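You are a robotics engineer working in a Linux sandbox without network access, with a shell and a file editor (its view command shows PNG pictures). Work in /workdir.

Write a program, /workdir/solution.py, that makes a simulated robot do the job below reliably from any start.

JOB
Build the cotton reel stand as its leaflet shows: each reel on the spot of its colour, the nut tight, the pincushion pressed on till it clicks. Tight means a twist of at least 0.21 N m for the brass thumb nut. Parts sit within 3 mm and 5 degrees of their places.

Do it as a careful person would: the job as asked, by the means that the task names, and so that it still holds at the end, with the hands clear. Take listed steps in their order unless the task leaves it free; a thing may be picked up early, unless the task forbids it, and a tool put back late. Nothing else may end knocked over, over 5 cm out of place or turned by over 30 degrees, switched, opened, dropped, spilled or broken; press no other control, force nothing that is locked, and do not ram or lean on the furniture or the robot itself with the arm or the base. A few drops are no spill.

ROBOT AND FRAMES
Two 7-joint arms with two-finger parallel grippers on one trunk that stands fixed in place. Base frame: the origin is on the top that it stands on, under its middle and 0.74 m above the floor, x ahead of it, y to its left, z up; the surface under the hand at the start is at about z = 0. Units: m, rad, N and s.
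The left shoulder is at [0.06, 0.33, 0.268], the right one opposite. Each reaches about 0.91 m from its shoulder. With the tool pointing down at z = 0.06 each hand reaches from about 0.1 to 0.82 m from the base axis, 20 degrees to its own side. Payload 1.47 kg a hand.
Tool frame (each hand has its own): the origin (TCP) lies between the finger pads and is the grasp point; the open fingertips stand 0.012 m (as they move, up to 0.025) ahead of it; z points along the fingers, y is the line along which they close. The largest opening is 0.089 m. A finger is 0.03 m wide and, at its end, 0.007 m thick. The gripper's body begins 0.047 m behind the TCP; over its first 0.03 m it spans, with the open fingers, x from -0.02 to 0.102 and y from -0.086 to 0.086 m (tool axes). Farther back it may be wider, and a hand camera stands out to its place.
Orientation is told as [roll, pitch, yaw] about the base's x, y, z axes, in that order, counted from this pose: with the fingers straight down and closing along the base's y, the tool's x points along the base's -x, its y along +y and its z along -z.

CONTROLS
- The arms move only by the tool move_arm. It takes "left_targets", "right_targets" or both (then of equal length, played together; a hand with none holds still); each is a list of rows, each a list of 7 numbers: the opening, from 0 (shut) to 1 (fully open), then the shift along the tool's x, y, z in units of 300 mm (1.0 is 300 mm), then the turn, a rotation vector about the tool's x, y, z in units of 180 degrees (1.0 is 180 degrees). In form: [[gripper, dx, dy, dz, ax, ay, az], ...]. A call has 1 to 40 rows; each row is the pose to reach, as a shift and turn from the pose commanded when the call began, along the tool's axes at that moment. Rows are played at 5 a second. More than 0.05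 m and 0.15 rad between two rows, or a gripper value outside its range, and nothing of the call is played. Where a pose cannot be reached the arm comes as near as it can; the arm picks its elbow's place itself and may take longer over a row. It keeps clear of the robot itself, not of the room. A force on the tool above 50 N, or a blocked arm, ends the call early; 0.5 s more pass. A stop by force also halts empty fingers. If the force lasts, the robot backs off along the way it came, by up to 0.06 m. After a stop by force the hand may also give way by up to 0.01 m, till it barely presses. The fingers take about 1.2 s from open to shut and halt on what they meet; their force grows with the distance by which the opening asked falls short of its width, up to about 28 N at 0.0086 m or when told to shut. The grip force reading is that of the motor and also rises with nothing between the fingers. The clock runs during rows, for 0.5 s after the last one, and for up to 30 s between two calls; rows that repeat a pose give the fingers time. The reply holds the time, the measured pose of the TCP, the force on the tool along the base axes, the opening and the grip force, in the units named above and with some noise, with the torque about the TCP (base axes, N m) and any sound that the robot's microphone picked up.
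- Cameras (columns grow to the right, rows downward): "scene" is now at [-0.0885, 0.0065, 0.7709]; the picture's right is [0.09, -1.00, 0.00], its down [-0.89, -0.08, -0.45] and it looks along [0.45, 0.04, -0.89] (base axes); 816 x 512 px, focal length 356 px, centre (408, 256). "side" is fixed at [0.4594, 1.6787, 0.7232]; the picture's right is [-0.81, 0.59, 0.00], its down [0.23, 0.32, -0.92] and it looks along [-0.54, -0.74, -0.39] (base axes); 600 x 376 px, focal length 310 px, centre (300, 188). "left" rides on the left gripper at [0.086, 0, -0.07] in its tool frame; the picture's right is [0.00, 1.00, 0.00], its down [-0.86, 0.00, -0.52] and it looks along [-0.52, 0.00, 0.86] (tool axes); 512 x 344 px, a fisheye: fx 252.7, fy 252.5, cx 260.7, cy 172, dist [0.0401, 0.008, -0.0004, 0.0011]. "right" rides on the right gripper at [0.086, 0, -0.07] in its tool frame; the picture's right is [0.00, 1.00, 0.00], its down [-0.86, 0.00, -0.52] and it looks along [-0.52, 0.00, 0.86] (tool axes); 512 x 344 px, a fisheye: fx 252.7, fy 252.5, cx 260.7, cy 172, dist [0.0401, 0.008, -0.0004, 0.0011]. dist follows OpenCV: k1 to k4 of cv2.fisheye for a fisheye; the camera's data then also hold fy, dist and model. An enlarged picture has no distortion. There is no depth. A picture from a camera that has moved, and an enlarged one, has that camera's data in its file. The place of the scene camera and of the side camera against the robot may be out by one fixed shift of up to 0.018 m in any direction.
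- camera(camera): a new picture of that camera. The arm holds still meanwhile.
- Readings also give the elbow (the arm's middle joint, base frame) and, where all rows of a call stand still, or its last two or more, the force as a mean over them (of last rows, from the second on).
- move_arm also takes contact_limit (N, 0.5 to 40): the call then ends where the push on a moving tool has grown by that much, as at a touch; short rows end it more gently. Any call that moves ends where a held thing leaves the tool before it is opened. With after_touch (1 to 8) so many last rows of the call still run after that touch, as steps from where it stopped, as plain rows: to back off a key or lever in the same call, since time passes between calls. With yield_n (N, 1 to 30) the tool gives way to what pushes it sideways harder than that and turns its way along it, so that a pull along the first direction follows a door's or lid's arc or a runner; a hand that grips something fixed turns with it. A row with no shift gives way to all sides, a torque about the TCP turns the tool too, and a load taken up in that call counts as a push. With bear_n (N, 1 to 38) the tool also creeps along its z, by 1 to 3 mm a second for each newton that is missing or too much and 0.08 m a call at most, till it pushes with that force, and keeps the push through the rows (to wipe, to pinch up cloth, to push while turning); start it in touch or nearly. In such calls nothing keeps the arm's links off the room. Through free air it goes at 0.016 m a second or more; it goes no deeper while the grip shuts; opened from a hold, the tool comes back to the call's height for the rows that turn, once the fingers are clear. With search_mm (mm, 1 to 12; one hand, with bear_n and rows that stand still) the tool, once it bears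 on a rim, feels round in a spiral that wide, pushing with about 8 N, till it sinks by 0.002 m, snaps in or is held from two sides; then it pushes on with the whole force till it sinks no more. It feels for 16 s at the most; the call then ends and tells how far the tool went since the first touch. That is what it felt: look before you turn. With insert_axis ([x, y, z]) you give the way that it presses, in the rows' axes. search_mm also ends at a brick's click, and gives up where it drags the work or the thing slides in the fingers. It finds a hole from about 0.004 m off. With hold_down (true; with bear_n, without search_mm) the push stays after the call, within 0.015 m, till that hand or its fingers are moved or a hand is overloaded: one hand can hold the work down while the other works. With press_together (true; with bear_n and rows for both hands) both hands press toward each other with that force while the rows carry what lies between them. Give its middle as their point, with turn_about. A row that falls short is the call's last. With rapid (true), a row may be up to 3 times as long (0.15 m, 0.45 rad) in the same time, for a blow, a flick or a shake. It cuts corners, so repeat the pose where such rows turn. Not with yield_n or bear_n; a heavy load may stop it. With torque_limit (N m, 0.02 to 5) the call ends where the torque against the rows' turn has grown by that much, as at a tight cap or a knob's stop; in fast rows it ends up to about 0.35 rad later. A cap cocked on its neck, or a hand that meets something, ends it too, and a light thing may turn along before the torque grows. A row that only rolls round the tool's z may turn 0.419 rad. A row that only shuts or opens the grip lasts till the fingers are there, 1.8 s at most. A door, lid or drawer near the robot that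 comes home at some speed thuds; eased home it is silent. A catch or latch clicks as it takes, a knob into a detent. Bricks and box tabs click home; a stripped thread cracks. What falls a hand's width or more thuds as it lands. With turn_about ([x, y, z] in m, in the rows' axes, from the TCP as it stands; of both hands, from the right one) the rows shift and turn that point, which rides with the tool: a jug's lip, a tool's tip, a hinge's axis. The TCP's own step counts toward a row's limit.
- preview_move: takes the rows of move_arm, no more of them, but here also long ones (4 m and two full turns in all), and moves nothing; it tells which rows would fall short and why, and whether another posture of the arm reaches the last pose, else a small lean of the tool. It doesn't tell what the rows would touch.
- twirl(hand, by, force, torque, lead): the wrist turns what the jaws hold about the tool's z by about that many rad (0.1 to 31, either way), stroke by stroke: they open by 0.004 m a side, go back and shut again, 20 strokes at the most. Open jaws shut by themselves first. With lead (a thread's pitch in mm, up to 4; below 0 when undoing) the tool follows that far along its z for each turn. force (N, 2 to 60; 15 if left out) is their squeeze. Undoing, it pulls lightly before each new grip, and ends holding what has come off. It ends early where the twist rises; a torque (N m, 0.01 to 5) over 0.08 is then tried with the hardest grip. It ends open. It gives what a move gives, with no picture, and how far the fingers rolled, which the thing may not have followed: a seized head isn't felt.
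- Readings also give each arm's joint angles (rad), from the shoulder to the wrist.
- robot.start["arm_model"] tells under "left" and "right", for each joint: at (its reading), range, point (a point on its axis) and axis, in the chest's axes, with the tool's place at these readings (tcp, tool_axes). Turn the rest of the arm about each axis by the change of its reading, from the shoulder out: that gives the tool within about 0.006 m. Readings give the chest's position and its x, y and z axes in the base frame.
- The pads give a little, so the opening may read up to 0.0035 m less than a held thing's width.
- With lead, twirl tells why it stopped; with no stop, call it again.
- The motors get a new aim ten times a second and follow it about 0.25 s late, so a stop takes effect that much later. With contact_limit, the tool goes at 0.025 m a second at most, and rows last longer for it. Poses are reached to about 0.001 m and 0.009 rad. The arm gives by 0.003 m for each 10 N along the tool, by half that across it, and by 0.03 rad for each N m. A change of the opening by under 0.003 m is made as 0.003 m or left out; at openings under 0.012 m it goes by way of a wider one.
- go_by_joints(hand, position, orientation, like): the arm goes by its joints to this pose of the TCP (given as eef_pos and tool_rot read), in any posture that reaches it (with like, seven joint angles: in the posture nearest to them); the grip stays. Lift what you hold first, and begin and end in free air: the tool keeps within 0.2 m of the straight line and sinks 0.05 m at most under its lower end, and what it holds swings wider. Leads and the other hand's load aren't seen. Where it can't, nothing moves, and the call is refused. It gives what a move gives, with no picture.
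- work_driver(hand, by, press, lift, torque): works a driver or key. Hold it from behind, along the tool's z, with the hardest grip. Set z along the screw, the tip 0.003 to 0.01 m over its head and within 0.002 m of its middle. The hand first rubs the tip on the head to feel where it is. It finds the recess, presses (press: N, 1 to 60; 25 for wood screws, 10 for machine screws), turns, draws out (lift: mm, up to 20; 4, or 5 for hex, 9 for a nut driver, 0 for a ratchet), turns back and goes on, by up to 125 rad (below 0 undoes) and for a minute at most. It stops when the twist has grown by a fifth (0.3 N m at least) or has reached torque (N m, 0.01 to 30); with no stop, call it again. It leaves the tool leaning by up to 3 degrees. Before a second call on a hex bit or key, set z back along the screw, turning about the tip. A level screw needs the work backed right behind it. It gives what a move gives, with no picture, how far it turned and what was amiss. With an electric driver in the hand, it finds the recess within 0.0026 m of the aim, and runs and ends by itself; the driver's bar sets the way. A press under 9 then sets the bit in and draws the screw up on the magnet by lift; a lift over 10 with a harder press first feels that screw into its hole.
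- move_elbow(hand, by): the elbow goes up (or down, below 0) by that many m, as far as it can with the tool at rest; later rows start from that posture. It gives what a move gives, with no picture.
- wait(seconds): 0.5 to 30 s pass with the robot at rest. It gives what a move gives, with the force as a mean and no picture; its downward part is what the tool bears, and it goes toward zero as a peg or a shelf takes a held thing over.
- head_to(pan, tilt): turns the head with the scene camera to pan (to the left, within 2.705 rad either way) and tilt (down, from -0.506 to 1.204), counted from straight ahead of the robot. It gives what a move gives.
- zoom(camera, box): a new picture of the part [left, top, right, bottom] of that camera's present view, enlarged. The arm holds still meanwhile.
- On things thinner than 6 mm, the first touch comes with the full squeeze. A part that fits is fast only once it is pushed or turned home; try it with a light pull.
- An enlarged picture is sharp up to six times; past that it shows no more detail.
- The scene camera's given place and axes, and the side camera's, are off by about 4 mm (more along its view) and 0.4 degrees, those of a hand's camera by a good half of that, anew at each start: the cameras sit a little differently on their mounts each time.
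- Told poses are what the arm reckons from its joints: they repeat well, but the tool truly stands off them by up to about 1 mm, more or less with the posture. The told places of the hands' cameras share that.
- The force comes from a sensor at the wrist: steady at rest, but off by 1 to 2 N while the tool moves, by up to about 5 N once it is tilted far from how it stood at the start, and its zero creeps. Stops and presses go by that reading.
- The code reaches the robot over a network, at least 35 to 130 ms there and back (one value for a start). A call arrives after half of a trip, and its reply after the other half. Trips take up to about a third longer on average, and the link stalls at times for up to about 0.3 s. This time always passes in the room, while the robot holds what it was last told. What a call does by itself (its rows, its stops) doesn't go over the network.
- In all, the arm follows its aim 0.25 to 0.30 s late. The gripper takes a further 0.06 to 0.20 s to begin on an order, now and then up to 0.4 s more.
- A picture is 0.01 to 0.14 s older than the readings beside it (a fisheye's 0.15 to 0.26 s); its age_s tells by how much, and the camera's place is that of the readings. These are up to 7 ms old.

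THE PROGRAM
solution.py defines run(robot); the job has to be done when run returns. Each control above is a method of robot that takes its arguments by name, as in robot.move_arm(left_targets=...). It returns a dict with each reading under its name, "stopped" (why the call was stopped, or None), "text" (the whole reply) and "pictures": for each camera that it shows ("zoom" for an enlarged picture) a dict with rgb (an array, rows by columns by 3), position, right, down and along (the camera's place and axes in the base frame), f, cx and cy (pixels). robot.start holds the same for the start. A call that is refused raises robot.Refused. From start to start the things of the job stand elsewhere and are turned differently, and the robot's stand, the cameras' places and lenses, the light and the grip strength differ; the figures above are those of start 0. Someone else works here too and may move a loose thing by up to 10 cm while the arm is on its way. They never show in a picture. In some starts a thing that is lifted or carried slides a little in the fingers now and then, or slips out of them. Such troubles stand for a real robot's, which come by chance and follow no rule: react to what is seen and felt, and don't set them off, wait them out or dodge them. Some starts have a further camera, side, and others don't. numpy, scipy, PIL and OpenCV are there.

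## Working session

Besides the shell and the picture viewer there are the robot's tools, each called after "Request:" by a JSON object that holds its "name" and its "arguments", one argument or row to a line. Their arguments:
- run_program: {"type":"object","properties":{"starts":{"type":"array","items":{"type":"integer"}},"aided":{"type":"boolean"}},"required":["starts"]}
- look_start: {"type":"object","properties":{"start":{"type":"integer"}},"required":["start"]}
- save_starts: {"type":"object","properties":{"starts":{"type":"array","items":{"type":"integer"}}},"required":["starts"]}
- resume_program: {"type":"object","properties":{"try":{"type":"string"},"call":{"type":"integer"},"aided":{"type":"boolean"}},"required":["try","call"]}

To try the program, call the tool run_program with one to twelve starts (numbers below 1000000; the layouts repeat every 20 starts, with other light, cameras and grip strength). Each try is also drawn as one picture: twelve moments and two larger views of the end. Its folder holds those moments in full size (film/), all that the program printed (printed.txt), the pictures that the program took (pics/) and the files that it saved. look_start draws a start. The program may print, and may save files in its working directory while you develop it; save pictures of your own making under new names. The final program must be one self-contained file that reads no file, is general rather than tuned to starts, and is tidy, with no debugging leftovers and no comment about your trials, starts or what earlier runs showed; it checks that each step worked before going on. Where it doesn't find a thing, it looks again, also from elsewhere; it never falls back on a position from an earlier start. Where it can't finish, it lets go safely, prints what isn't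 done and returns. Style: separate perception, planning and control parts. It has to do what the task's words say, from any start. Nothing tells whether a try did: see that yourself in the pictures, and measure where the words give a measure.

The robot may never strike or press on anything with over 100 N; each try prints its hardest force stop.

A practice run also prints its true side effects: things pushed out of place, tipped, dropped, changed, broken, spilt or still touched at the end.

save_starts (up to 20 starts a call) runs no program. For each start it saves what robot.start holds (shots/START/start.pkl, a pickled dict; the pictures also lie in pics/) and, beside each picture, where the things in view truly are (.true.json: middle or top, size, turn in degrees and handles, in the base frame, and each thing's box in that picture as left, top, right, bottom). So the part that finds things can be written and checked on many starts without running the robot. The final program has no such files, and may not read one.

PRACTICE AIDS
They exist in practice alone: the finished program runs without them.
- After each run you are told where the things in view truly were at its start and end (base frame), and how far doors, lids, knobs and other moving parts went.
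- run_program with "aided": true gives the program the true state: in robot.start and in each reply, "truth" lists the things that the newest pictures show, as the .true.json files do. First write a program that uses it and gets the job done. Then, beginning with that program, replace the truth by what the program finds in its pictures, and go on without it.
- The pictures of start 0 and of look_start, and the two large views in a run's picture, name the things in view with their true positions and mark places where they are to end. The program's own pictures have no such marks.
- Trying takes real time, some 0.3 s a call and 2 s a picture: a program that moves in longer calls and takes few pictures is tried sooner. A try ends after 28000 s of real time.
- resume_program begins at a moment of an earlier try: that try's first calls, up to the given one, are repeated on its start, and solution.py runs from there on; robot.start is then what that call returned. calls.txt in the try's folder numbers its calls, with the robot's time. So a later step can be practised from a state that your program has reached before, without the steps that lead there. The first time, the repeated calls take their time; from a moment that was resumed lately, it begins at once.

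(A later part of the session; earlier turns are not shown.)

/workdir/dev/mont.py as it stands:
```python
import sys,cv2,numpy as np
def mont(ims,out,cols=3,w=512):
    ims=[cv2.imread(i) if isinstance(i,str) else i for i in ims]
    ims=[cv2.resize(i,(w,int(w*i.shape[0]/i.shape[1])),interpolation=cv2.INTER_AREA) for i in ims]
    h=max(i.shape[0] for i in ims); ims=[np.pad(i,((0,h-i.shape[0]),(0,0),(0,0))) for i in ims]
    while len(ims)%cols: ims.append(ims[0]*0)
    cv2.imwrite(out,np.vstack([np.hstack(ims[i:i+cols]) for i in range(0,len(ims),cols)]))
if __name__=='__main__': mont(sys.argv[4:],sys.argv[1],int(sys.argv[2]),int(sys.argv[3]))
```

```bash
cd /workdir && cat src/20_planning.py
```

```text
# ======================================================================================
# Planning
# ======================================================================================

ROW_SHIFT, ROW_TURN = 0.042, 0.14               # the most that one row moves the tool
TOUCH_MARGIN = 0.0025                           # kept from things beside a grasp
SWING_MARGIN = 0.02                             # kept from things while travelling
FIXTURE_MARGIN = 0.012                          # kept from the walls and the robot itself
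SWING_FLOOR = 0.095                             # long ways stay above all loose parts
FINGER_CLEARANCE = 0.008                        # on each side of a part that is to be taken
RELEASE_CLEARANCE = 0.004
LOOK_RISE = 0.09                                # above a grasp, the hand looks at the part
HOVER_GAP = 0.018                               # between a held part and the tip of its pin
SET_GAP = 0.001                                 # a part is let go this high above its seat
MOST_SWIVEL = 0.45                              # of the third joint
WRIST = np.array([0.0, 0.0, -0.247])            # in the tool's frame
YAWS = np.arange(24) * np.pi / 12


# ---- The arm's kinematics ------------------------------------------------------------

class Posture(NamedTuple):
    joints: np.ndarray
    tool: Frame
    points: np.ndarray                          # a point on each joint's axis
    axes: np.ndarray

    def links(self):
        """Spheres (x, y, z, radius) that hold the arm from above its shoulder to the hand."""
        (_, shoulder, upper, elbow, _, wrist, flange), axes = self.points, self.axes
        forearm = wrist + axes[4] * ((elbow - wrist) @ axes[4])
        spheres = [(shoulder + 0.65 * (upper - shoulder), 0.06), (upper, 0.06),
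                   (elbow + 0.055 * axes[3], 0.06), (elbow - 0.055 * axes[3], 0.06),
                   (wrist + 0.04 * axes[5], 0.05), (wrist - 0.04 * axes[5], 0.05), (flange, 0.04)]
        spheres += [(forearm + t * (wrist - forearm), 0.055) for t in (0.3, 0.45, 0.6, 0.8)]
        spheres += [(forearm + 0.27 * (wrist - forearm) + side * axes[3], 0.05)
                    for side in (-0.065, 0.065)]
        spheres += [(self.tool.point([0, 0, z]), 0.044) for z in (-0.19, -0.225, -0.26)]
        return np.array([[*centre, radius] for centre, radius in spheres])

    def outline(self):
        """Spheres that hold the whole arm with its foot and its hand."""
        shoulder, across = self.points[1], self.axes[1]
        spheres = [(shoulder * [1, 1, t], 0.065) for t in (0.1, 0.3, 0.5, 0.7)]
        spheres += [(shoulder + t * across + rise * (self.points[2] - shoulder), 0.065)
                    for t in (-0.07, 0.0, 0.07) for rise in (0.0, 0.35)]
        spheres += [(self.tool.point(local), radius) for local, radius in (
            ((0, 0, -0.11), 0.065), ((0.09, 0, -0.085), 0.04),
            ((0, 0.045, -0.045), 0.05), ((0, -0.045, -0.045), 0.05), ((0, 0, -0.01), 0.05))]
        return np.vstack([self.links(), [[*centre, radius] for centre, radius in spheres]])


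class Chain:
    """The joints of one arm."""

    def __init__(self, model, chest):
        self.rest = np.array(model["at"])
        self.low, self.high = np.transpose(model["range"]) + [[0.05], [-0.05]]
        self.points = np.add(model["point"], chest)
        self.axes = model["axis"] / np.linalg.norm(model["axis"], axis=1, keepdims=True)
        self.tool = Frame(np.add(model["tcp"], chest), np.transpose(model["tool_axes"]))
        self.shoulder = self.points[1]

    def posture(self, joints):
        rotation, shift = np.eye(3), np.zeros(3)
        points, axes = np.empty((7, 3)), np.empty((7, 3))
        for k, angle in enumerate(joints - self.rest):
            points[k], axes[k] = rotation @ self.points[k] + shift, rotation @ self.axes[k]
            rotation = rotation @ turn(self.axes[k] * angle)
            shift = points[k] - rotation @ self.points[k]
        return Posture(joints, Frame(shift, rotation).carry(self.tool), points, axes)

    def follow(self, posture, pose, swivel=None):
        """The posture that the least joint motion gives for a pose nearby, or None.

        This is how the arm itself follows rows. A swivel fixes the third joint.
        """
        before = posture.joints
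        for _ in range(3):
            tool = posture.tool
            jacobian = np.vstack([np.cross(posture.axes, tool.origin - posture.points).T,
                                  posture.axes.T, np.eye(7)[2] * (swivel is not None)])
            error = np.concatenate([pose.origin - tool.origin,
                                    rotation_vector(pose.axes @ tool.axes.T),
                                    [(swivel or 0.0) - posture.joints[2]]])
            step = np.linalg.solve(jacobian.T @ jacobian + 1e-6 * np.eye(7), jacobian.T @ error)
            posture = self.posture(posture.joints + step)
        joints = posture.joints
        within = np.all((joints >= np.minimum(self.low, before))
                        & (joints <= np.maximum(self.high, before)))
        smooth = abs(joints - before).max() < 0.6 and joints[3] > 0.75
        reached = np.linalg.norm(posture.tool.origin - pose.origin) < 0.001
        return posture if within and smooth and reached else None

    def bearing(self, point):
        return np.arctan2(*(point - self.shoulder)[1::-1])

    def reach(self, point):
        return np.linalg.norm((point - self.shoulder)[..., :2], axis=-1)


# ---- Obstacles -----------------------------------------------------------------------

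def surface_points(boxes, spacing):
    points = []
    for low, high in boxes:
        lines = [np.linspace(a, b, 1 + int(np.ceil((b - a) / spacing))) for a, b in zip(low, high)]
        grid = np.stack(np.meshgrid(*lines), -1).reshape(-1, 3)
        on_face = np.isclose(grid[:, :2], low[:2]) | np.isclose(grid[:, :2], high[:2])
        points.append(grid[on_face.any(1) | np.isclose(grid[:, 2], high[2])])
    return np.vstack(points)


@lru_cache(maxsize=None)
def hand_points(opening, spacing):
    return surface_points(HAND_BOXES + finger_boxes(opening), spacing)


@dataclass(frozen=True)
class Obstacles:
    """What one arm has to keep clear of."""
    things: np.ndarray                          # posts round the parts
    clutter: np.ndarray                         # posts round whatever else lies on the table
    leaflets: list
    walls: tuple
    robot_posts: np.ndarray
    other_arm: np.ndarray                       # spheres
    refused: tuple = ()                         # poses that the robot would not go to

    @classmethod
    def of(cls, world, chain, other_arm, without=None, refused=()):
        things = [post for shape, body in world.parts.items() if shape is not without
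                  for post in body.posts()]
        robot_posts = [(0, 0, 0.055, 0.06), (0, 0, 0.04, 0.9),
                       (*chain.shoulder[:2], 0.062, 0.03), (*chain.shoulder[:2], 0.052, 0.32)]
        return cls(np.reshape(things, (-1, 4)), world.clutter, world.leaflets, world.walls,
                   np.array(robot_posts), other_arm.outline(), tuple(refused))

    def with_body(self, body):
        return replace(self, things=np.vstack([self.things, body.posts()]))

    def on_table(self, points, radii=0.0, horizon=0.03):
        """The distance to each thing on the table that is within the horizon."""
        far = horizon + np.max(radii)
        low, high = points.min(0) - far, points.max(0) + far
        result = [[horizon], [(leaflet_distances(foot, points) - radii).min() - 0.01
                              for foot in self.leaflets]]
        for posts in (self.things, self.clutter):
            near = posts[np.all((posts[:, :2] + posts[:, 2:3] > low[:2])
                                & (posts[:, :2] - posts[:, 2:3] < high[:2]), axis=1)
                         & (posts[:, 3] > low[2])]
            if len(near):
                lower = points[:, 2] <= max(near[:, 3].max() + far, points[:, 2].min())
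                distances = post_distances(near, points[lower],
                                           np.broadcast_to(radii, lower.shape)[lower])
                result.append(distances if posts is self.things else [distances.min()])
        return np.concatenate(result)

    def to_fixtures(self, points, radii=0.0):
        """The distance to the walls and the robot, less what is uncertain about each."""
        ahead, right = self.walls
        to_walls = np.minimum(ahead - points[:, 0], points[:, 1] - right) - 0.015
        to_arm = (cdist(points, self.other_arm[:, :3]) - self.other_arm[:, 3]).min(1) - 0.02
        return min((np.minimum(to_walls, to_arm) - radii).min(),
                   post_distances(self.robot_posts, points, radii).min() + 0.008)


# ---- Ways from pose to pose ----------------------------------------------------------

def line(start, goal, step=ROW_SHIFT):
    """The poses on the straight way to the goal, without the start."""
    distance, angle = start.gap_to(goal)
    count = max(1, int(np.ceil(max(distance / step, angle / ROW_TURN))))
    spin = rotation_vector(start.axes.T @ goal.axes)
    return [Frame(start.origin + t * (goal.origin - start.origin), start.axes @ turn(t * spin))
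            for t in np.arange(1, count + 1) / count]


def tool_pose(pad_point, yaw, tilt=0.0, pad=PAD):
    """The tool with its pads at a point. A tilt above 0 lowers the camera's side."""
    axes = turn(UP * yaw) @ TOOL_DOWN @ turn([0.0, -tilt, 0.0])
    return Frame(pad_point - axes @ pad, axes)


class Target(NamedTuple):
    """A pose for the tool, to be reached straight down from this far above it."""
    pose: Frame
    cost: float = 0.0
    rise: float = 0.0


class Way(NamedTuple):
    """Travel to a pose above the target; from there the hand can go straight down to it."""
    steps: list
    above: Frame
    target: Frame
    posture: Posture                            # above the target
    cost: float


class Planner:
    """Finds ways for one arm, with its fingers at some opening and perhaps a part in them."""

    def __init__(self, chain, obstacles, opening, held=None):
        self.chain, self.obstacles = chain, obstacles
        self.fine, self.coarse = (hand_points(round(opening, 3), s) for s in (0.007, 0.016))
        self.load = held.rim_points() if held else np.empty((0, 3))

    def crowding(self, pose):
        """How tight a pose is for the hand: 0 in the open, infinite where it would touch."""
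        points = pose.point(self.coarse)
        if points[:, 2].min() < 0.001 or self.obstacles.to_fixtures(points) < FIXTURE_MARGIN:
            return np.inf
        distances = self.obstacles.on_table(pose.point(self.fine))
        if distances.min() < TOUCH_MARGIN:
            return np.inf
        return float((np.clip(1 - distances / 0.025, 0, 1) ** 3).sum())

    def trace(self, posture, poses, swivel=np.inf):
        """The steps along the poses and the last posture, or None if the arm can't or mustn't.

        A step is a pose, or a posture that brings back an elbow which has drifted aside by
        more than the swivel.
        """
        least, steps = min(FIXTURE_MARGIN, self.room_left(posture) - 0.002), []
        for pose in poses:
            posture = self.chain.follow(posture, pose)
            if posture is None or self.room_left(posture) < least:
                return None
            steps.append(pose)
            level = self.level_elbow(posture) if abs(posture.joints[2]) > swivel else None
            if level:
                posture = level
                steps.append(level)
        return steps, posture

    def room_left(self, posture):
        spheres = posture.links()
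        centres, radii = spheres[:, :3], spheres[:, 3]
        return min(self.obstacles.to_fixtures(centres, radii),
                   self.obstacles.to_fixtures(posture.tool.point(self.coarse)),
                   self.obstacles.on_table(centres, radii).min())

    def level_elbow(self, posture):
        """The posture for the same pose with the arm in one upright plane, or None."""
        points = posture.tool.point(np.vstack([self.coarse, self.load]))
        if min(points[:, 2].min(), self.obstacles.on_table(points).min()) < 0.029:
            return None
        for swivel in np.linspace(posture.joints[2], 0.0, 9)[1:]:
            posture = self.chain.follow(posture, posture.tool, swivel)
            if posture is None or self.room_left(posture) < FIXTURE_MARGIN:
                return None
        return posture

    def yaw_change(self, posture, goal):
        """The turn about the vertical, to the goal's yaw, that keeps the wrist within range."""
        swing = self.chain.bearing(goal.point(WRIST)) - self.chain.bearing(posture.tool.point(WRIST))
        changes = wrap(goal.yaw - posture.tool.yaw) + np.array([0, 2, -2]) * np.pi
        rolls = posture.joints[6] + np.sign(posture.axes[6, 2]) * (changes - swing)
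        best = abs(rolls).argmin()
        return changes[best], rolls[best]

    def swing(self, start, goal, yaw_change):
        """Closely spaced poses that take the wrist round the shoulder; every third is a row."""
        chain = self.chain
        ends = np.array([(chain.bearing(p), chain.reach(p), p[2])
                         for p in (start.point(WRIST), goal.point(WRIST))])
        lean = rotation_vector((turn(UP * yaw_change) @ start.axes).T @ goal.axes)

        def pose_at(t):
            bearing, reach, z = ends[0] + t * (ends[1] - ends[0])
            wrist = chain.shoulder * [1, 1, 0] + reach * heading(bearing) + UP * z
            axes = turn(UP * t * yaw_change) @ start.axes @ turn(t * lean)
            return Frame(wrist - axes @ WRIST, axes)

        tenths = [pose_at(t).gap_to(pose_at(t + 0.1)) for t in (0.0, 0.45, 0.9)]
        rows = int(10 * np.max(np.divide(tenths, (ROW_SHIFT, ROW_TURN)))) + 1
        return [pose_at(t) for t in np.linspace(0, 1, 3 * rows + 1)]

    def route(self, posture, start, goal):
        """Up, across and down again, as low as is safe: the steps and the last posture."""
        yaw_change, _ = self.yaw_change(posture, goal)
        travel = np.linalg.norm((goal.origin - start.origin)[:2]) + 0.1 * abs(yaw_change)
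        margin = min(SWING_MARGIN, TOUCH_MARGIN + 0.3 * travel)
        floor = SWING_FLOOR if travel > 0.05 else 0.0
        cloud = np.vstack([self.coarse, self.load])

        def is_free(pose):
            points = pose.point(cloud)
            return points[:, 2].min() > floor and self.obstacles.on_table(points).min() > margin

        lowest, tries = min(start.origin[2], goal.origin[2]), 0
        for height in np.arange(lowest, max(lowest, 0.42) + 0.01, 0.025):
            first, last = (p.at_height(max(p.origin[2], height)) for p in (start, goal))
            if not (is_free(first) and is_free(last)):
                continue
            across = self.swing(first, last, yaw_change)
            if not all(map(is_free, across)):
                continue
            poses = across[3::3]
            if first.origin[2] > start.origin[2]:
                poses = line(start, first) + [first] + poses
            if last.origin[2] > goal.origin[2]:
                poses = poses + [last] + line(last, goal)
            traced = self.trace(posture, poses, MOST_SWIVEL)
            tries += 1
            if traced or tries == 2:
                return traced
        return None

    def ways(self, posture, start, targets, most=40):
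        """Yields ways to the targets, from the best on."""
        ranked = []
        for pose, cost, rise in targets:
            yaw_change, roll = self.yaw_change(posture, pose)
            cost += 0.03 * abs(yaw_change) + 0.5 * max(0.0, abs(roll) - 2.5)
            if self.within_reach(pose) and not any(map(pose.is_near, self.obstacles.refused)):
                ranked.append((cost + self.crowding(pose), len(ranked), pose, rise))
        for cost, _, pose, rise in sorted(ranked)[:most]:
            above = pose.shifted(UP * rise)
            route = self.route(posture, start, above) if cost < np.inf else None
            if route and self.trace(route[1], line(above, pose)):
                yield Way(route[0], above, pose, route[1], cost)

    def within_reach(self, pose):
        """A quick test by the distance of the wrist from the shoulder."""
        to_wrist = pose.point(WRIST) - self.chain.shoulder
        along = to_wrist @ pose.axes[:, 2]
        beside = np.sqrt(max(to_wrist @ to_wrist - along ** 2, 0.0)) - 0.076
        return 0.145 < np.hypot(along, beside) < 0.635


# ---- Where to put the hand -----------------------------------------------------------

def grasps(body):
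    """Yields groups of targets that take a resting part, from the best tilt on.

    Leaning grasps reach parts close to the arm's foot. A part that lies on its side is best
    taken at a slant, so that a quarter turn of the hand stands it up.
    """
    shape = body.shape
    if body.upright:
        foot, height, yaws = body.origin, shape.grip_height, YAWS
        tilts = (0.0, -0.3, 0.3, -0.6, 0.58, -0.9)
    else:
        foot, height = body.middle - UP * shape.radius, shape.radius
        yaws = np.arctan2(body.axes[1, 2], body.axes[0, 2]) + np.array([0.0, np.pi])
        tilts = (-1.08, 0.0, -0.3, 0.3)
    for rank, tilt in enumerate(tilts):
        pad = PAD + [np.clip(0.016 * np.sin(tilt), -0.008, 0.008), 0.0, 0.0]
        tips = (0.015 - abs(pad[0])) * abs(np.sin(tilt)) + (FINGER_TIP - pad[2]) * np.cos(tilt)
        point = foot + UP * max(height, tips + 0.003)
        yield [Target(tool_pose(point, yaw, tilt, pad), np.sqrt(rank), LOOK_RISE) for yaw in yaws]


def in_hand(tool, body):
    """The body in the tool's frame; of two like ends, the one nearer the hand is its top."""
    held = tool.inverse().carry(body)
    if held.shape.reversible and held.axes[2, 2] > 0:
        held = held.turned(turn(held.axes[:, 0] * np.pi), held.middle)
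    return held


def setting(held, foot, yaw):
    """The tool's pose, at this yaw, that stands the held part upright on a point."""
    axis = TOOL_DOWN @ held.axes[:, 2]
    hinge = np.cross(axis, UP)
    lean = np.arctan2(np.linalg.norm(hinge), axis[2])
    axes = turn(UP * yaw) @ turn(hinge / (np.linalg.norm(hinge) + 1e-12) * lean) @ TOOL_DOWN
    return Frame(foot - axes @ held.origin, axes)


def seating(held, seat, yaw):
    """The tool's pose that puts the held part on its seat; the tier decides the yaw itself."""
    pose = setting(held, seat.origin, yaw)
    if held.shape.pins:
        pose = pose.turned(turn(UP * (seat.yaw - pose.carry(held).yaw)), seat.origin)
    return pose


def entry_height(shape):
    """The z at which a part's foot meets the tip of its pin."""
    if shape in ON_THE_ROD:
        return ROD_TIP
    return BASE_PIN_TIP if HOST[shape] is BASE else ON_THE_ROD[TIER] + TIER_PIN_TIP


def seatings(held, seat):
    """Targets at which the held part is let go on its pin.

    The rod may meet the palm before the column is home; it then slides the rest of the way.
    """
    shape = held.shape
    floor = THREAD_START if shape is NUT else seat.origin[2]
    gaps = SET_GAP + (np.arange(0.0, 0.03, 0.005) if shape is COLUMN else np.zeros(1))
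    return [Target(seating(held, seat.at_height(floor + gap), yaw), 10 * gap,
                   entry_height(shape) + HOVER_GAP - floor - gap)
            for yaw in YAWS[:1 if shape.pins else None] for gap in gaps]


def set_downs(held, world, obstacles, chains):
    """Targets that stand the held part on a free spot which both arms reach."""
    spots = np.array([(x, y, 0.0) for x in np.arange(0.14, 0.6, 0.02)
                      for y in np.arange(-0.3, 0.31, 0.02)])
    reaches = np.array([chain.reach(spots) for chain in chains])
    strain = np.clip(np.maximum(0.25 - reaches, reaches - 0.52), 0, None).sum(0)
    room = np.array([min(obstacles.on_table(spot[None], horizon=0.12).min(),
                         obstacles.to_fixtures(spot[None]),
                         post_distances(world.clutter, spot[None]).min(initial=1.0) - 0.1)
                     for spot in spots]) - held.shape.radius
    costs = np.where(room > 0.02, 20 * strain - 10 * np.minimum(room, 0.07), np.inf)
    return [Target(setting(held, spots[k] + UP * SET_GAP, yaw), costs[k] + 1, LOOK_RISE)
            for k in np.argsort(costs)[:6] for yaw in YAWS[::2]]


def open_width(shape, clearance=FINGER_CLEARANCE):
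    return shape.grip_width + 2 * clearance


def plan_fetch(chain, obstacles, posture, body, destinations):
    """The way to the best grasp from which the arm can go on to one of destinations(held)."""
    shape = body.shape
    fetcher = Planner(chain, obstacles.with_body(body), open_width(shape))
    for group in grasps(body):
        for way in itertools.islice(fetcher.ways(posture, posture.tool, group),
                                    12 if shape.pins else 2):
            held = in_hand(way.target, body)
            carrier = Planner(chain, obstacles, open_width(shape, RELEASE_CLEARANCE), held)
            for onward in carrier.ways(way.posture, way.above, destinations(held), most=12):
                farthest = max(chain.reach(w.target.origin) for w in (way, onward))
                return way._replace(cost=way.cost + onward.cost + 2 * farthest)
    return None


def hemmed_in(world, chain, other_arm, shape):
    """Whether the stand, built up to this part's turn, will leave the hand no room to take it."""
    obstacles = Obstacles.of(world, chain, other_arm)
    base = world.parts[BASE]
    for earlier in LOOSE_PARTS[:LOOSE_PARTS.index(shape)]:
        obstacles = obstacles.with_body(final_place(base, earlier))
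    planner = Planner(chain, obstacles, open_width(shape))
    return all(planner.crowding(target.pose) == np.inf
               for group in grasps(world.parts[shape]) for target in group)


def viewpoints(point, yaws, height, behind, cost=0.0):
    """Targets from which the camera sees a point that is this far ahead of the fingers."""
    return [Target(tool_pose(point * [1, 1, 0] + UP * height - behind * heading(yaw), yaw), cost)
            for yaw in yaws]


def calibration_viewpoints(chain, base, quarter):
    """Targets that see the base from one of four sides, from two heights in turn."""
    yaws = chain.bearing(base.origin) + (quarter + 0.5) * np.pi / 2 + np.array([0.0, -0.3, 0.3])
    return (viewpoints(base.origin, yaws, 0.13, 0.11) * (quarter % 2)
            + viewpoints(base.origin, yaws, 0.23, 0.0, 1.0)
            + viewpoints(base.origin, yaws, 0.23, 0.08, 1.0))


def search_points(world, near):
    """Points all over the table, from those closest to any of the given places on."""
    points = [np.array([x, y, 0.0]) for x in (0.1, 0.32, 0.54)
              for y in np.arange(0.5, world.walls[1], -0.2)]
    return sorted(points, key=lambda point: cdist([point], near).min())


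def rest_poses(chain, outward, height):
    """High targets near the shoulder, turned out by about this angle."""
    side = np.sign(chain.shoulder[1])
    return [Target(tool_pose(chain.shoulder * [1, 1, 0] + 0.27 * heading(side * (outward - less))
                             + UP * height, yaw), less)
            for less in (0.0, 0.2, 0.4, 0.6) for yaw in YAWS[::2]]
```

```bash
cd /workdir && cat src/30_control.py
```

```text
# ======================================================================================
# Control
# ======================================================================================

MOST_ROWS = 40
SETTLE_ROWS = 2                                 # a picture is up to 0.26 s old
SCENE_ZOOM = 2.5


class Mishap(Exception):
    """A step went wrong in a way that a new attempt may mend."""


class Link:
    """The robot, with its latest readings."""

    def __init__(self, robot):
        self.robot = robot
        self.readings = dict(robot.start)

    def call(self, control, **arguments):
        try:
            reply = getattr(self.robot, control)(**arguments)
        except self.robot.Refused as refusal:
            raise Mishap(f"{control} was refused: {refusal}") from refusal
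        if control != "preview_move":
            self.readings.update(reply)
        return reply

    def picture(self, camera, box=None):
        if box is None:
            return self.call("camera", camera=camera)["pictures"][camera]
        return self.call("zoom", camera=camera, box=[int(v) for v in box])["pictures"]["zoom"]


class Head:
    """The scene camera."""

    def __init__(self, link):
        self.link = link
        self.shift = np.zeros(3)                # how far its told place is out

    def aim(self, pan):
        self.link.call("head_to", pan=pan, tilt=1.1)

    def look(self):
        return self.view_of(self.link.picture("scene"))

    def look_closely(self, points):
        """The whole picture, made sharper round the points by four enlarged pictures."""
        whole = self.link.picture("scene")
        camera = self.view_of(whole).camera
        size = np.array(camera.size)
        pixels = np.clip(camera.project(points), 0, size)
        low, high = pixels.min(0), pixels.max(0)
        tile = np.minimum(size * ((high - low) / size).max() * 0.51, size)
        mosaic = dict(whole, **{key: whole[key] * SCENE_ZOOM for key in ("f", "cx", "cy")})
        canvas = cv2.resize(whole["rgb"], None, fx=SCENE_ZOOM, fy=SCENE_ZOOM)
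        for corner in itertools.product(*zip(low, high - tile)):
            corner = np.clip(corner, 0, size - tile)
            part = self.link.picture("scene", [*corner, *(corner + tile)])
            scale = mosaic["f"] / part["f"]
            warp = [[scale, 0, mosaic["cx"] - 0.5 - scale * (part["cx"] - 0.5)],
                    [0, scale, mosaic["cy"] - 0.5 - scale * (part["cy"] - 0.5)]]
            cv2.warpAffine(part["rgb"], np.array(warp), canvas.shape[1::-1], canvas,
                           borderMode=cv2.BORDER_TRANSPARENT)
        return dict(mosaic, rgb=canvas)

    def view_of(self, picture):
        return View(dict(picture, position=np.add(picture["position"], self.shift)))


class Arm:
    """One arm with its fingers and its camera."""

    def __init__(self, link, side):
        self.link, self.side = link, side
        start = link.robot.start
        self.chain = Chain(start["arm_model"][side], start["chest position"])
        self.lens = start["pictures"][side]
        self.mount_error = np.zeros(6)
        self.pose = self.measured_pose          # as commanded: rows count from here
        self.width = min(self.opening, FULL_OPENING)
        self.held = None                        # the part in the fingers, in the tool's frame
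        self.refused = []                       # targets that the robot would not go to

    def reading(self, name):
        return np.array(self.link.readings[f"{self.side}_{name}"])

    @property
    def measured_pose(self):
        rotation = Rotation.from_euler("xyz", self.reading("tool_rot")).as_matrix()
        return Frame(self.reading("eef_pos"), rotation @ TOOL_DOWN)

    @property
    def opening(self):
        return float(self.reading("opening"))

    @property
    def posture(self):
        return self.chain.posture(self.reading("joint angles"))

    def _rows(self, poses):
        rows, previous = [], np.zeros(3)
        for pose in map(self.pose.inverse().carry, poses):
            spin = rotation_vector(pose.axes)
            if np.linalg.norm(spin - previous) > np.pi:         # more than half a turn
                spin = spin * (1 - 2 * np.pi / np.linalg.norm(spin))
            previous = spin
            rows.append([self.width / FULL_OPENING, *(pose.origin / 0.3), *(spin / np.pi)])
        return {f"{self.side}_targets": np.array(rows).tolist()}

    def can_follow(self, poses):
        """Asks the robot whether it would reach all of the poses."""
        stride = -(-len(poses) // MOST_ROWS)
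        reply = self.link.call("preview_move", **self._rows(poses[::-stride][::-1]))
        return f"{self.side} hand would fall short" not in reply

    def play(self, poses, **limits):
        """Plays one call's rows and keeps track of the commanded pose."""
        start, goal = self.pose, poses[-1]
        reply = self.link.call("move_arm", **self._rows(poses), **limits)
        self.pose, measured = goal, self.measured_pose
        if "row's line" in reply["text"]:
            way = goal.origin - start.origin
            self.pose = goal.shifted(way * ((measured.origin - goal.origin) @ way)
                                     / max(way @ way, 1e-12))
        distance, angle = self.pose.gap_to(measured)
        if "measured one" in reply["text"] or distance > 0.004 or angle > 0.025:
            self.pose = measured
        return reply

    def travel(self, poses):
        """Follows the poses through free air and comes to rest."""
        poses = poses + poses[-1:] * SETTLE_ROWS
        for first in range(0, len(poses), MOST_ROWS):
            reply = self.play(poses[first:first + MOST_ROWS])
            if reply["stopped"]:
                raise Mishap(f"the {self.side} arm was stopped: {reply['stopped']}")
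        if self.measured_pose.gap_to(poses[-1])[0] > 0.004:
            raise Mishap(f"the {self.side} arm fell short")

    def follow(self, way):
        """Takes the steps of a way as far as the robot agrees; tells whether it got there."""
        for kind, leg in itertools.groupby(way.steps, type):
            leg = list(leg)
            if kind is Posture:
                self.take_posture(leg[-1])
            elif self.can_follow(leg + line(way.above, way.target) * (leg[-1] is way.steps[-1])):
                self.travel(leg)
            else:
                self.refused.append(way.target)
                return False
        return True

    def rise(self, height):
        self.travel(line(self.pose, self.pose.shifted(UP * height)))

    def feel_towards(self, goal, force, step=0.012):
        """Goes straight and slowly to the goal, or till the push has grown by the force."""
        return self.play(line(self.pose, goal, step)[:MOST_ROWS], contact_limit=force)

    def feel_round(self):
        """Bears down on a rim and feels round it till the held part sinks."""
        down = (-self.pose.axes[2]).tolist()
        reply = self.play([self.pose] * 3, bear_n=8, search_mm=3, insert_axis=down)
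        self.pose = self.measured_pose
        return reply

    def set_width(self, width):
        """Opens the fingers to a width; 0 grips."""
        self.width = min(width, FULL_OPENING)
        self.play([self.pose])

    def holds(self, shape=None):
        """Whether the fingers stand as far apart as this part, or the held one, is wide."""
        return -0.006 < self.opening - (shape or self.held.shape).grip_width < 0.003

    def let_go(self, clearance):
        self.set_width(open_width(self.held.shape, clearance))
        self.held = None

    def take_posture(self, posture):
        """Moves the elbow while the tool stays where it is."""
        orientation = Rotation.from_matrix(self.pose.axes @ TOOL_DOWN).as_euler("xyz")
        self.link.call("go_by_joints", hand=self.side, position=self.pose.origin.tolist(),
                       orientation=orientation.tolist(), like=posture.joints.tolist())

    def twirl(self, angle, torque):
        reply = self.link.call("twirl", hand=self.side, by=angle, torque=torque,
                               lead=THREAD_PITCH_MM)
        self.pose, self.width = self.measured_pose, min(self.opening, FULL_OPENING)
        return reply

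    def look(self, points):
        """An enlarged picture of the hand's camera that holds the points, as far as it can."""
        local = self.measured_pose.carry(HAND_CAMERA).inverse().point(points)
        local[:, 2] = np.maximum(local[:, 2], 0.01)
        lens, size = self.lens, np.array(self.lens["rgb"].shape[1::-1])
        matrix = np.array([[lens["f"], 0, lens["cx"]], [0, lens["fy"], lens["cy"]], [0, 0, 1]])
        pixels = cv2.fisheye.distortPoints((local[:, :2] / local[:, 2:])[None], matrix,
                                           np.array(lens["dist"], float))[0]
        low, high = np.clip([pixels.min(0), pixels.max(0)], 0, size)
        side = np.clip((high - low).max(), 90, size.min())
        corner = np.clip((low + high - side) / 2, 0, size - side)
        picture = self.link.picture(self.side, [*corner, *(corner + side)])
        return View(picture, self.mount_error, self.opening)
```

```bash
cd /workdir && cat src/40_task.py; cat dev/log.py dev/lk.py dev/data.py; ls runs
```

```text
# ======================================================================================
# The job
# ======================================================================================

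ATTEMPTS = 7
PARKED, LOOKOUT = (0.7, 0.48), (-0.35, 0.55)    # how far out and how high an idle arm is
TOUCH_FORCE, SLIDE_FORCE = 8.0, 10.0
PRESS_FORCES = (22.0, 30.0, 38.0)
NUT_TORQUE = 0.32


class Unfinished(Exception):
    """The job can't be taken any further."""


class Job:
    """Builds the stand step by step. Between two steps both arms are parked."""

    def __init__(self, robot):
        self.link = Link(robot)
        self.head = Head(self.link)
        self.arms = [Arm(self.link, side) for side in ("left", "right")]
        self.world = World()
        self.tight = False

    def build(self):
        self.look_round()
        for shape in LOOSE_PARTS:
            if all(hemmed_in(self.world, arm.chain, self.other(arm).posture, shape)
                   for arm in self.arms):
                self.persist(self.move_aside, shape)
        for shape in LOOSE_PARTS:
            self.persist(self.mount, shape)
            if shape is NUT:
                self.persist(self.tighten)

    def undone(self):
        left = [f"the {shape.name} is not in its place" for shape in self.world.loose()]
        return left + ["the nut is not tight"] * (not self.tight)

    def persist(self, step, *arguments):
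        """Repeats a step till it works."""
        for arm in self.arms:
            arm.refused.clear()
        for _ in range(ATTEMPTS):
            try:
                return step(*arguments)
            except Mishap as mishap:
                print(f"Trying again: {mishap}.")
                self.withdraw()
        raise Unfinished(f"{ATTEMPTS} attempts at one step failed")

    # ---- Getting about ---------------------------------------------------------------

    def other(self, arm):
        return self.arms[1 - self.arms.index(arm)]

    def obstacles(self, arm, without=None):
        without = arm.held.shape if arm.held else without
        return Obstacles.of(self.world, arm.chain, self.other(arm).posture, without, arm.refused)

    def planner(self, arm):
        width = open_width(arm.held.shape, RELEASE_CLEARANCE) if arm.held else arm.opening
        return Planner(arm.chain, self.obstacles(arm), width, arm.held)

    def go(self, arm, targets):
        """Takes the arm to above the best of the targets; returns the way, or None."""
        for _ in range(4):
            way = next(self.planner(arm).ways(arm.posture, arm.pose, targets), None)
            if way is None or arm.follow(way):
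                return way
        return None

    def rest(self, arm, place=PARKED):
        targets = rest_poses(arm.chain, *place)
        if not any(arm.pose.is_near(target.pose) for target in targets):
            if not self.go(arm, targets):
                raise Mishap(f"the {arm.side} arm has no way to its rest")
        level = self.planner(arm).level_elbow(arm.posture)
        if level and abs(arm.posture.joints[2]) > 0.15:
            arm.take_posture(level)

    def withdraw(self):
        """After a mishap, takes the hands up and away from whatever they were at."""
        for arm in self.arms:
            try:
                if arm.held and not arm.holds():
                    self.world.lost.add(arm.held.shape)
                    self.world.fallen.add(arm.held.shape)
                    arm.held = None
                if not arm.held and arm.width == 0:
                    arm.set_width(arm.opening + 2 * RELEASE_CLEARANCE)
                if arm.pose.origin[2] < 0.22:
                    arm.rise(min(0.22 - arm.pose.origin[2], LOOK_RISE))
                if not arm.held:
                    self.rest(arm)
            except Mishap as mishap:
                print(f"While withdrawing: {mishap}.")

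    # ---- Finding things --------------------------------------------------------------

    def look_round(self):
        """Learns the room, finds every part and calibrates the cameras."""
        self.persist(self.find_room)
        picture = self.persist(self.find_base)
        seen = fit_resting(self.head.view_of(picture), self.world.parts[BASE], loose_height=True)
        for arm in self.arms:
            self.persist(self.rest, self.other(arm))
            self.persist(self.calibrate, arm)
        base = self.world.parts[BASE]
        shift = base.origin - seen.body.origin
        if np.linalg.norm(shift) < 0.035:
            self.head.shift = shift
            self.world.read_table(self.head.view_of(picture))
            self.world.note(base)
        self.persist(self.rest, self.arms[-1])
        for shape in LOOSE_PARTS:
            if shape not in self.world.parts:
                self.persist(self.sweep, shape)

    def find_room(self):
        for pan in (-0.12, -0.35, 0.1):
            self.head.aim(pan)
            self.world.read_room(self.head.look())
            if self.world.walls:
                return
        raise Unfinished("the ends of the table can't be seen")

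    def survey(self):
        """A sharp picture of the table from the head, with the arms out of its way."""
        for arm in self.arms:
            self.rest(arm, LOOKOUT)
        self.world.read_room(self.head.look())
        right = max(self.world.walls[1], -0.75)
        return self.head.look_closely(np.array([(x, y, 0.0) for x in (0.0, 0.68)
                                                for y in (right, 0.6)]))

    def find_base(self):
        picture = self.survey()
        self.world.read_table(self.head.view_of(picture))
        if BASE not in self.world.parts:
            self.sweep(BASE)
        return picture

    def calibrate(self, arm):
        """Finds how the hand's camera sits on its mount, from views of the bare base."""
        if BASE in self.world.lost:
            self.search(BASE)
            self.rest(self.other(arm))
        views, fits = [], []
        for quarter in range(4):
            base = self.world.parts[BASE]
            if not self.go(arm, calibration_viewpoints(arm.chain, base, quarter)):
                continue
            view = arm.look(ball(base.middle, 1.25 * BASE.radius))
            if self.world.spot(view, [BASE]):
                views.append(view)
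                fits.append(fit_resting(view, self.world.parts[BASE], loose_height=True))
        if len(views) < 2:
            self.world.lost.add(BASE)
            raise Mishap(f"the {arm.side} hand did not see the base twice")
        mount_error, base, miss = calibrate(views, fits)
        if miss > 0.0005:
            raise Mishap(f"the {arm.side} hand's views of the base disagree")
        arm.mount_error = mount_error
        self.world.note(base)

    def search(self, shape):
        """Looks for a part that has gone from its place: from the head, then with the hands."""
        seen = self.world.spot(self.head.view_of(self.survey()), {shape, *self.world.loose()})
        if shape not in seen:
            self.sweep(shape)
        for arm in self.arms:
            self.rest(arm)

    def sweep(self, shape):
        """Looks over the table with the hands, first where the arms hide it from the head."""
        near = [arm.chain.shoulder * [1.5, 1.4, 0.0] for arm in self.arms]
        if shape in self.world.parts:
            near = [self.world.parts[shape].origin]
        for point in search_points(self.world, near):
            for arm in sorted(self.arms, key=lambda arm: arm.chain.reach(point)):
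                self.rest(self.other(arm))
                if self.go(arm, viewpoints(point, YAWS[::2], 0.3, 0.13)):
                    view = arm.look(ball(point, 0.3))
                    if shape in self.world.spot(view, {shape, *self.world.loose()}):
                        return self.rest(arm)
                    break
        raise Unfinished(f"the {shape.name} can't be found")

    # ---- Taking a part ---------------------------------------------------------------

    def holder(self):
        return next((arm for arm in self.arms if arm.held), None)

    def fetch(self, shape, destinations):
        """Takes a part with an arm that can go on to destinations(arm, held); None if none can."""
        if shape in self.world.lost:
            self.search(shape)
        body = self.world.parts[shape]
        plans = [(plan_fetch(arm.chain, self.obstacles(arm, shape), arm.posture, body,
                             partial(destinations, arm)), arm) for arm in self.arms]
        plans = [(way, arm) for way, arm in plans if way]
        if not plans:
            return None
        way, arm = min(plans, key=lambda plan: plan[0].cost)
        arm.set_width(open_width(shape))
        if not arm.follow(way):
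            raise Mishap(f"the {arm.side} arm can't take the {shape.name} that way")
        self.grasp(arm, body, way.target)
        return arm

    def grasp(self, arm, expected, planned):
        """From above a part, looks at it, goes down and grips it."""
        shape, world = expected.shape, self.world
        if shape not in world.spot(arm.look(ball(expected.middle, 0.12)), world.loose()):
            world.lost.add(shape)
            raise Mishap(f"the {shape.name} is not where it was")
        body = world.parts[shape]
        target = body.carry(expected.inverse().carry(planned))
        if not target.is_near(planned, 0.02, 0.2) or self.planner(arm).crowding(target) == np.inf:
            raise Mishap(f"things round the {shape.name} have moved")
        arm.travel(line(arm.pose, target.shifted(UP * 0.055)))
        if arm.feel_towards(target, TOUCH_FORCE)["stopped"]:
            raise Mishap(f"the fingers met something beside the {shape.name}")
        self.measure_between_fingers(arm, body)
        arm.set_width(0.0)
        if not arm.holds(shape):
            raise Mishap(f"the fingers did not close on the {shape.name}")
        arm.held = self.measure_between_fingers(arm, body)
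        arm.rise(LOOK_RISE)

    def measure_between_fingers(self, arm, body):
        view = arm.look(ball(body.middle, 1.2 * max(body.shape.radius, body.shape.height / 2)))
        fit = fit_resting(view, body)
        if fit.support < TRACKED or not fit.body.is_near(body, 0.005):
            raise Mishap(f"the {body.shape.name} is not between the fingers")
        return in_hand(view.tool, fit.body)

    def to_seat(self, _arm, held):
        return seatings(held, self.world.seat(held.shape))

    def to_free_spot(self, arm, held):
        return set_downs(held, self.world, self.obstacles(arm, held.shape),
                         [arm.chain for arm in self.arms])

    def move_aside(self, shape):
        """Stands a part on a free spot, from where either arm can take it straight."""
        arm = self.holder() or self.fetch(shape, self.to_free_spot)
        if arm is None:
            self.world.lost.add(shape)
            raise Mishap(f"neither arm can take the {shape.name}")
        way = self.go(arm, self.to_free_spot(arm, arm.held))
        if way is None:
            raise Mishap(f"there is no free spot for the {shape.name}")
        arm.travel(line(arm.pose, way.target.shifted(UP * 0.03)))
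        arm.feel_towards(way.target.shifted(UP * -0.003), TOUCH_FORCE / 2)
        self.world.note(arm.pose.carry(arm.held).at_height(0.0))
        arm.let_go(FINGER_CLEARANCE)
        arm.rise(LOOK_RISE)
        self.rest(arm)

    # ---- Putting a part in its place -------------------------------------------------

    def mount(self, shape):
        if shape in self.world.mounted:
            return
        arm = self.holder() or self.fetch(shape, self.to_seat)
        way = arm and self.go(arm, self.to_seat(arm, arm.held))
        if way is None:
            self.move_aside(shape)
            return self.mount(shape)
        goal = self.line_up(arm, way)
        self.slide_down(arm, goal)
        if shape is CUSHION:
            self.press(arm)
        arm.let_go(RELEASE_CLEARANCE)
        arm.rise(LOOK_RISE if shape is not COLUMN else 0.11)
        self.inspect(arm, shape)
        self.rest(arm)

    def line_up(self, arm, way):
        """Over the pin, measures both the stand and the held part; returns where to let go."""
        shape, world = arm.held.shape, self.world
        if not arm.holds():
            raise Mishap(f"the {shape.name} slipped out of the fingers")
        foot = way.target.carry(arm.held).origin[2]
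        view = arm.look(np.vstack([world.parts[HOST[shape]].rim_points(),
                                   arm.pose.carry(arm.held).rim_points()]))
        fit = fit_held(view, arm.held)
        if fit.support > TRACKED and not view.tool.carry(arm.held).is_near(fit.body, 0.001, 0.03):
            arm.held = in_hand(view.tool, fit.body)
        if not world.track(view, HOST[shape], arm.held):
            raise Mishap("the stand is not where it was")
        goal = seating(arm.held, world.seat(shape).at_height(foot), way.target.yaw)
        arm.travel(line(arm.pose, goal.shifted(UP * (entry_height(shape) + 0.005 - foot))))
        return goal

    def slide_down(self, arm, goal):
        """Lowers the held part on its pin and feels for the way where it catches."""
        for _ in range(4):
            arm.feel_towards(goal, SLIDE_FORCE)
            if not arm.holds():
                raise Mishap(f"the {arm.held.shape.name} slipped out of the fingers")
            if arm.measured_pose.origin[2] < goal.origin[2] + 0.003:
                return
            arm.feel_round()
            goal = arm.pose.at_height(goal.origin[2])
        raise Mishap(f"the {arm.held.shape.name} does not slide down")

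    def press(self, arm):
        for force in PRESS_FORCES:
            reply = arm.feel_towards(arm.pose.shifted(UP * -0.012), force, step=0.002)
            if "snap" in reply["text"] or "click" in reply["text"]:
                return arm.rise(0.0003 * force)
        raise Mishap("the pincushion did not click")

    def inspect(self, arm, shape):
        """Checks in a picture that a part which was let go sits in its place."""
        world = self.world
        seat = world.seat(shape)
        view = arm.look(np.vstack([world.parts[HOST[shape]].rim_points(), seat.rim_points()]))
        body = world.confirm(view, shape)
        allowed = THREAD_START - seat.origin[2] + 0.003 if shape is NUT else 0.0025
        if body is None or body.origin[2] > seat.origin[2] + allowed:
            world.lost.add(shape)
            world.fallen.add(shape)
            raise Mishap(f"the {shape.name} is not in its place")
        world.note(body if shape is NUT else body.at_height(seat.origin[2]))
        world.mounted.add(shape)

    def tighten(self):
        """Runs the nut down its thread till it takes the torque."""
        world = self.world
        top = world.seat(NUT).at_height(world.parts[NUT].origin[2] + NUT.grip_height).origin
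        targets = [Target(tool_pose(top, yaw), rise=0.05) for yaw in YAWS]
        for arm in sorted(self.arms, key=lambda arm: abs(arm.chain.reach(top) - 0.35)):
            arm.set_width(open_width(NUT, RELEASE_CLEARANCE))
            way = self.go(arm, targets)
            if way:
                break
        else:
            raise Mishap("neither arm can stand over the nut")
        if not world.track(arm.look(world.parts[TIER].rim_points()), TIER):
            raise Mishap("the stand is not where it was")
        goal = tool_pose(world.seat(NUT).at_height(top[2]).origin, way.target.yaw)
        arm.travel(line(arm.pose, goal.shifted(UP * 0.03)))
        if arm.feel_towards(goal, TOUCH_FORCE)["stopped"]:
            raise Mishap("the fingers met something beside the nut")
        for _ in range(8):
            stopped = arm.twirl(9.0, NUT_TORQUE)["stopped"]
            if stopped:
                break
        arm.rise(0.06)
        sunk = top[2] - (arm.pose.point(PAD)[2] - 0.06)
        world.note(world.parts[NUT].at_height(max(ON_THE_ROD[NUT], top[2] - NUT.grip_height - sunk)))
        nut = world.confirm(arm.look(world.parts[TIER].rim_points()), NUT)
        if nut:
            world.note(nut)
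        if not (stopped and "torque" in stopped and nut and nut.origin[2] < ON_THE_ROD[NUT] + 0.002):
            raise Mishap(f"the nut is not tight yet ({stopped})")
        self.tight = True
        self.rest(arm)

    def let_go_safely(self):
        """Stands whatever is held on the table and takes the hands away."""
        arm = self.holder()
        try:
            if arm:
                self.move_aside(arm.held.shape)
        except Mishap as mishap:
            print(f"Could not set the part down: {mishap}.")
        self.withdraw()


def run(robot):
    job = Job(robot)
    try:
        job.build()
    except Unfinished as reason:
        job.let_go_safely()
        print(f"Stopped because {reason}. Not done: {'; '.join(job.undone())}.")
    else:
        print("The stand is built.")


# ---- development logging (never part of the final file)
import pickle, time, traceback, sys
np.set_printoptions(precision=4, suppress=True, linewidth=200)
_LOG = []; _L = {}
def _note(*a):
    _L['f'].write(f"[{_L['n']:3d} {_L['link'].readings['time_s']:6.1f}] " + ' '.join(str(round(float(x), 4)) if isinstance(x, (float, np.floating)) else str(x) for x in a) + '\n'); _L['f'].flush()
def _mm(v): return np.round(np.asarray(v) * 1000, 1).tolist()
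def _wrap(cls, name, after=None, before=None):
    orig = getattr(cls, name)
    def f(*a, **k):
        if before: before(*a, **k)
        r = orig(*a, **k)
        if after: after(r, *a, **k)
        return r
    setattr(cls, name, f)
class _G:
    def __getattr__(s, k): return globals()[k]
    def __setattr__(s, k, v): globals()[k] = v
def _after_call(r, link, control, **k):
    _L['n'] += 1
    t = r if isinstance(r, str) else r['text']
    if control == 'preview_move':
        if 'every' not in t: _note('PREVIEW', t[:200])
        return
    extra = [l for l in t.split('\n') if not l.startswith(('left_', 'right_', 'time_s', 'chest', 'head ')) and l.strip()]
    if control in ('move_arm', 'twirl', 'go_by_joints') and (r['stopped'] or 'heard' in t or 'search_mm' in k or control == 'twirl'):
        side = k.get('hand') or ('left' if 'left_targets' in k else 'right')
        _note('  *', control, {a: b for a, b in k.items() if 'targets' not in a and a not in ('like', 'position', 'orientation')}, r[side + '_eef_pos'], 'F', r[side + '_force'], 'open', r[side + '_opening'], ' | '.join(extra)[:420])
    if control in ('camera', 'zoom'):
        _L['pic'] = r['pictures'][k['camera'] if control == 'camera' else 'zoom']; _L['truth'] = r.get('truth')
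_wrap(Link, 'call', _after_call)
def _state(job):
    w = job.world; B = lambda b: b and (b.shape.name, b.origin, b.axes)
    return dict(parts=[B(b) for b in w.parts.values()], mounted=[s.name for s in w.mounted], held=[B(a.held) for a in job.arms], walls=w.walls, leaflets=w.leaflets, clutter=w.clutter,
                joints=[a.posture.joints for a in job.arms])
def _after_look(v, arm, pts):
    pic = dict(_L['pic'])
    _LOG.append(dict(n=_L['n'], tag=sys._getframe(2).f_code.co_name, side=arm.side, pic=pic, mount=arm.mount_error, opening=arm.opening, truth=_L['truth'], state=_state(_L['job'])))
_wrap(Arm, 'look', _after_look)
_wrap(Job, 'mount', before=lambda j, s: _note('== mount', s.name))
_wrap(Job, 'move_aside', before=lambda j, s: _note('== aside', s.name))
_wrap(Job, 'search', before=lambda j, s: _note('== search', s.name))
_wrap(Job, 'sweep', before=lambda j, s: _note('== sweep', s.name))
_wrap(Job, 'look_round', lambda r, j: _note('shift', _mm(j.head.shift), 'walls', j.world.walls))
_wrap(_G(), 'calibrate', lambda r, v, f: _note('calib', len(v), _mm(r[0]), 'base', r[1].origin, round(np.degrees(r[1].yaw), 1), 'miss', _mm(r[2])))
_wrap(Job, 'grasp', before=lambda j, a, e, p: _note('grasp', a.side, 'tilt', round(-np.arcsin(p.axes[2, 0]), 2), 'yaw', round(np.degrees(p.yaw)), e.origin))
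def _after_fit(r, view, *a, **k):
    who = sys._getframe(2).f_code.co_name
    if who in ('measure_between_fingers', 'track', 'line_up', 'confirm'):
        b0 = view.tool.carry(a[0]) if who == 'line_up' else a[0]
        d = r.body.origin - b0.origin
        _note('   ', who[:7], r.body.shape.name[:8], 'sup', round(r.support, 2), 'n', len(r.edges.local) if r.edges else 0, 'd', _mm(d @ view.tool.axes if who[0] in 'ml' else d), 'rot', np.round(np.degrees(rotation_vector(r.body.axes @ b0.axes.T)), 1).tolist())
for _n in ('fit_resting', 'fit_held', 'fit_on_pin'): _wrap(_G(), _n, _after_fit)
_wrap(_G(), 'judge', lambda r, *a, **k: _note('    judge', round(r.score, 2)) if k.get('alone') is False else None)
_mi = Mishap.__init__
def _minit(s, m): _mi(s, m); _note('!! MISHAP', m)
Mishap.__init__ = _minit
_ji = Job.__init__
def _jinit(s, robot): _ji(s, robot); _L.update(job=s, link=s.link, n=0, f=open('trace.txt', 'w'))
Job.__init__ = _jinit
_run = run
def run(robot):
    try:
        _run(robot)
    except Exception:
        _note(traceback.format_exc()); print(traceback.format_exc()[-300:])
    finally:
        _note('end cpu', round(time.process_time()))
        pickle.dump(_LOG, open('looks.pkl', 'wb'))
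from sv import *
from mont import mont
def looks(run):
    L=pickle.load(open(glob.glob(f'/workdir/runs/{run}/looks.pkl')[0],'rb'))
    return L
def view(l): return View(l['pic'],l['mount'],l['opening'])
def B(t): return t and Body(t[1],t[2],SHAPES[t[0]])
def world(l):
    s=l['state']; W=World(); W.walls,W.leaflets,W.clutter=s['walls'],s['leaflets'],s['clutter']
    W.parts={SHAPES[t[0]]:B(t) for t in s['parts']}; W.mounted={SHAPES[n] for n in s['mounted']}
    return W
def held(l): return B(l['state']['held'][l['side']=='right'])
def truth(l): return {NAMES[t['name']]:t for t in l['truth'] if t['name'] in NAMES}
def tbody(t): 
    sh=NAMES[t['name']]; return Body(np.array([*t['centre'][:2],t['foot_top_z'][0]]),turn(UP*np.radians(t['yaw'])),sh)
def bgr(l): return np.ascontiguousarray(l['pic']['rgb'][...,::-1])
def at(L,n): return next(l for l in L if l['n']==n)
from lk import *
import os
def dataset():
    """(start, kind, picture, mount, opening, resting true bodies, stand bodies)"""
    M=pickle.load(open('/workdir/dev/mounts.pkl','rb')); out=[]
    for s in STARTS:
        d=pickle.load(open(sorted(glob.glob(f'/workdir/runs/*_start{s}/survey.pkl'))[-1],'rb'))
        for side,tag,op,p,T in d['hand']:
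            m=M.get((s,side)); 
            if m is None: continue
            m=m[0] if isinstance(m,tuple) else m
            out.append((s,'hand',p,m,op,list(bodies(things(s)).values())))
    for run in sorted(glob.glob('/workdir/runs/013*')):
        s=int(run.split('start')[1])
        for l in looks(os.path.basename(run)):
            if l['tag'] in ('grasp','sweep'):
                out.append((s,'hand',l['pic'],l['mount'],l['opening'],[tbody(t) for t in truth(l).values() if t['foot_top_z'][0]<.003 and t['tilt']<3]))
    return out
002_start0
003_start0
004_start0
005_start0
006_start0
007_start0
008_start0
009_start0
010_start0
010_start1
010_start10
010_start19
011_start1
011_start10
011_start11
011_start15
011_start16
011_start19
011_start2
011_start3
011_start4
011_start5
012_start19
013_start0
013_start13
013_start9
```

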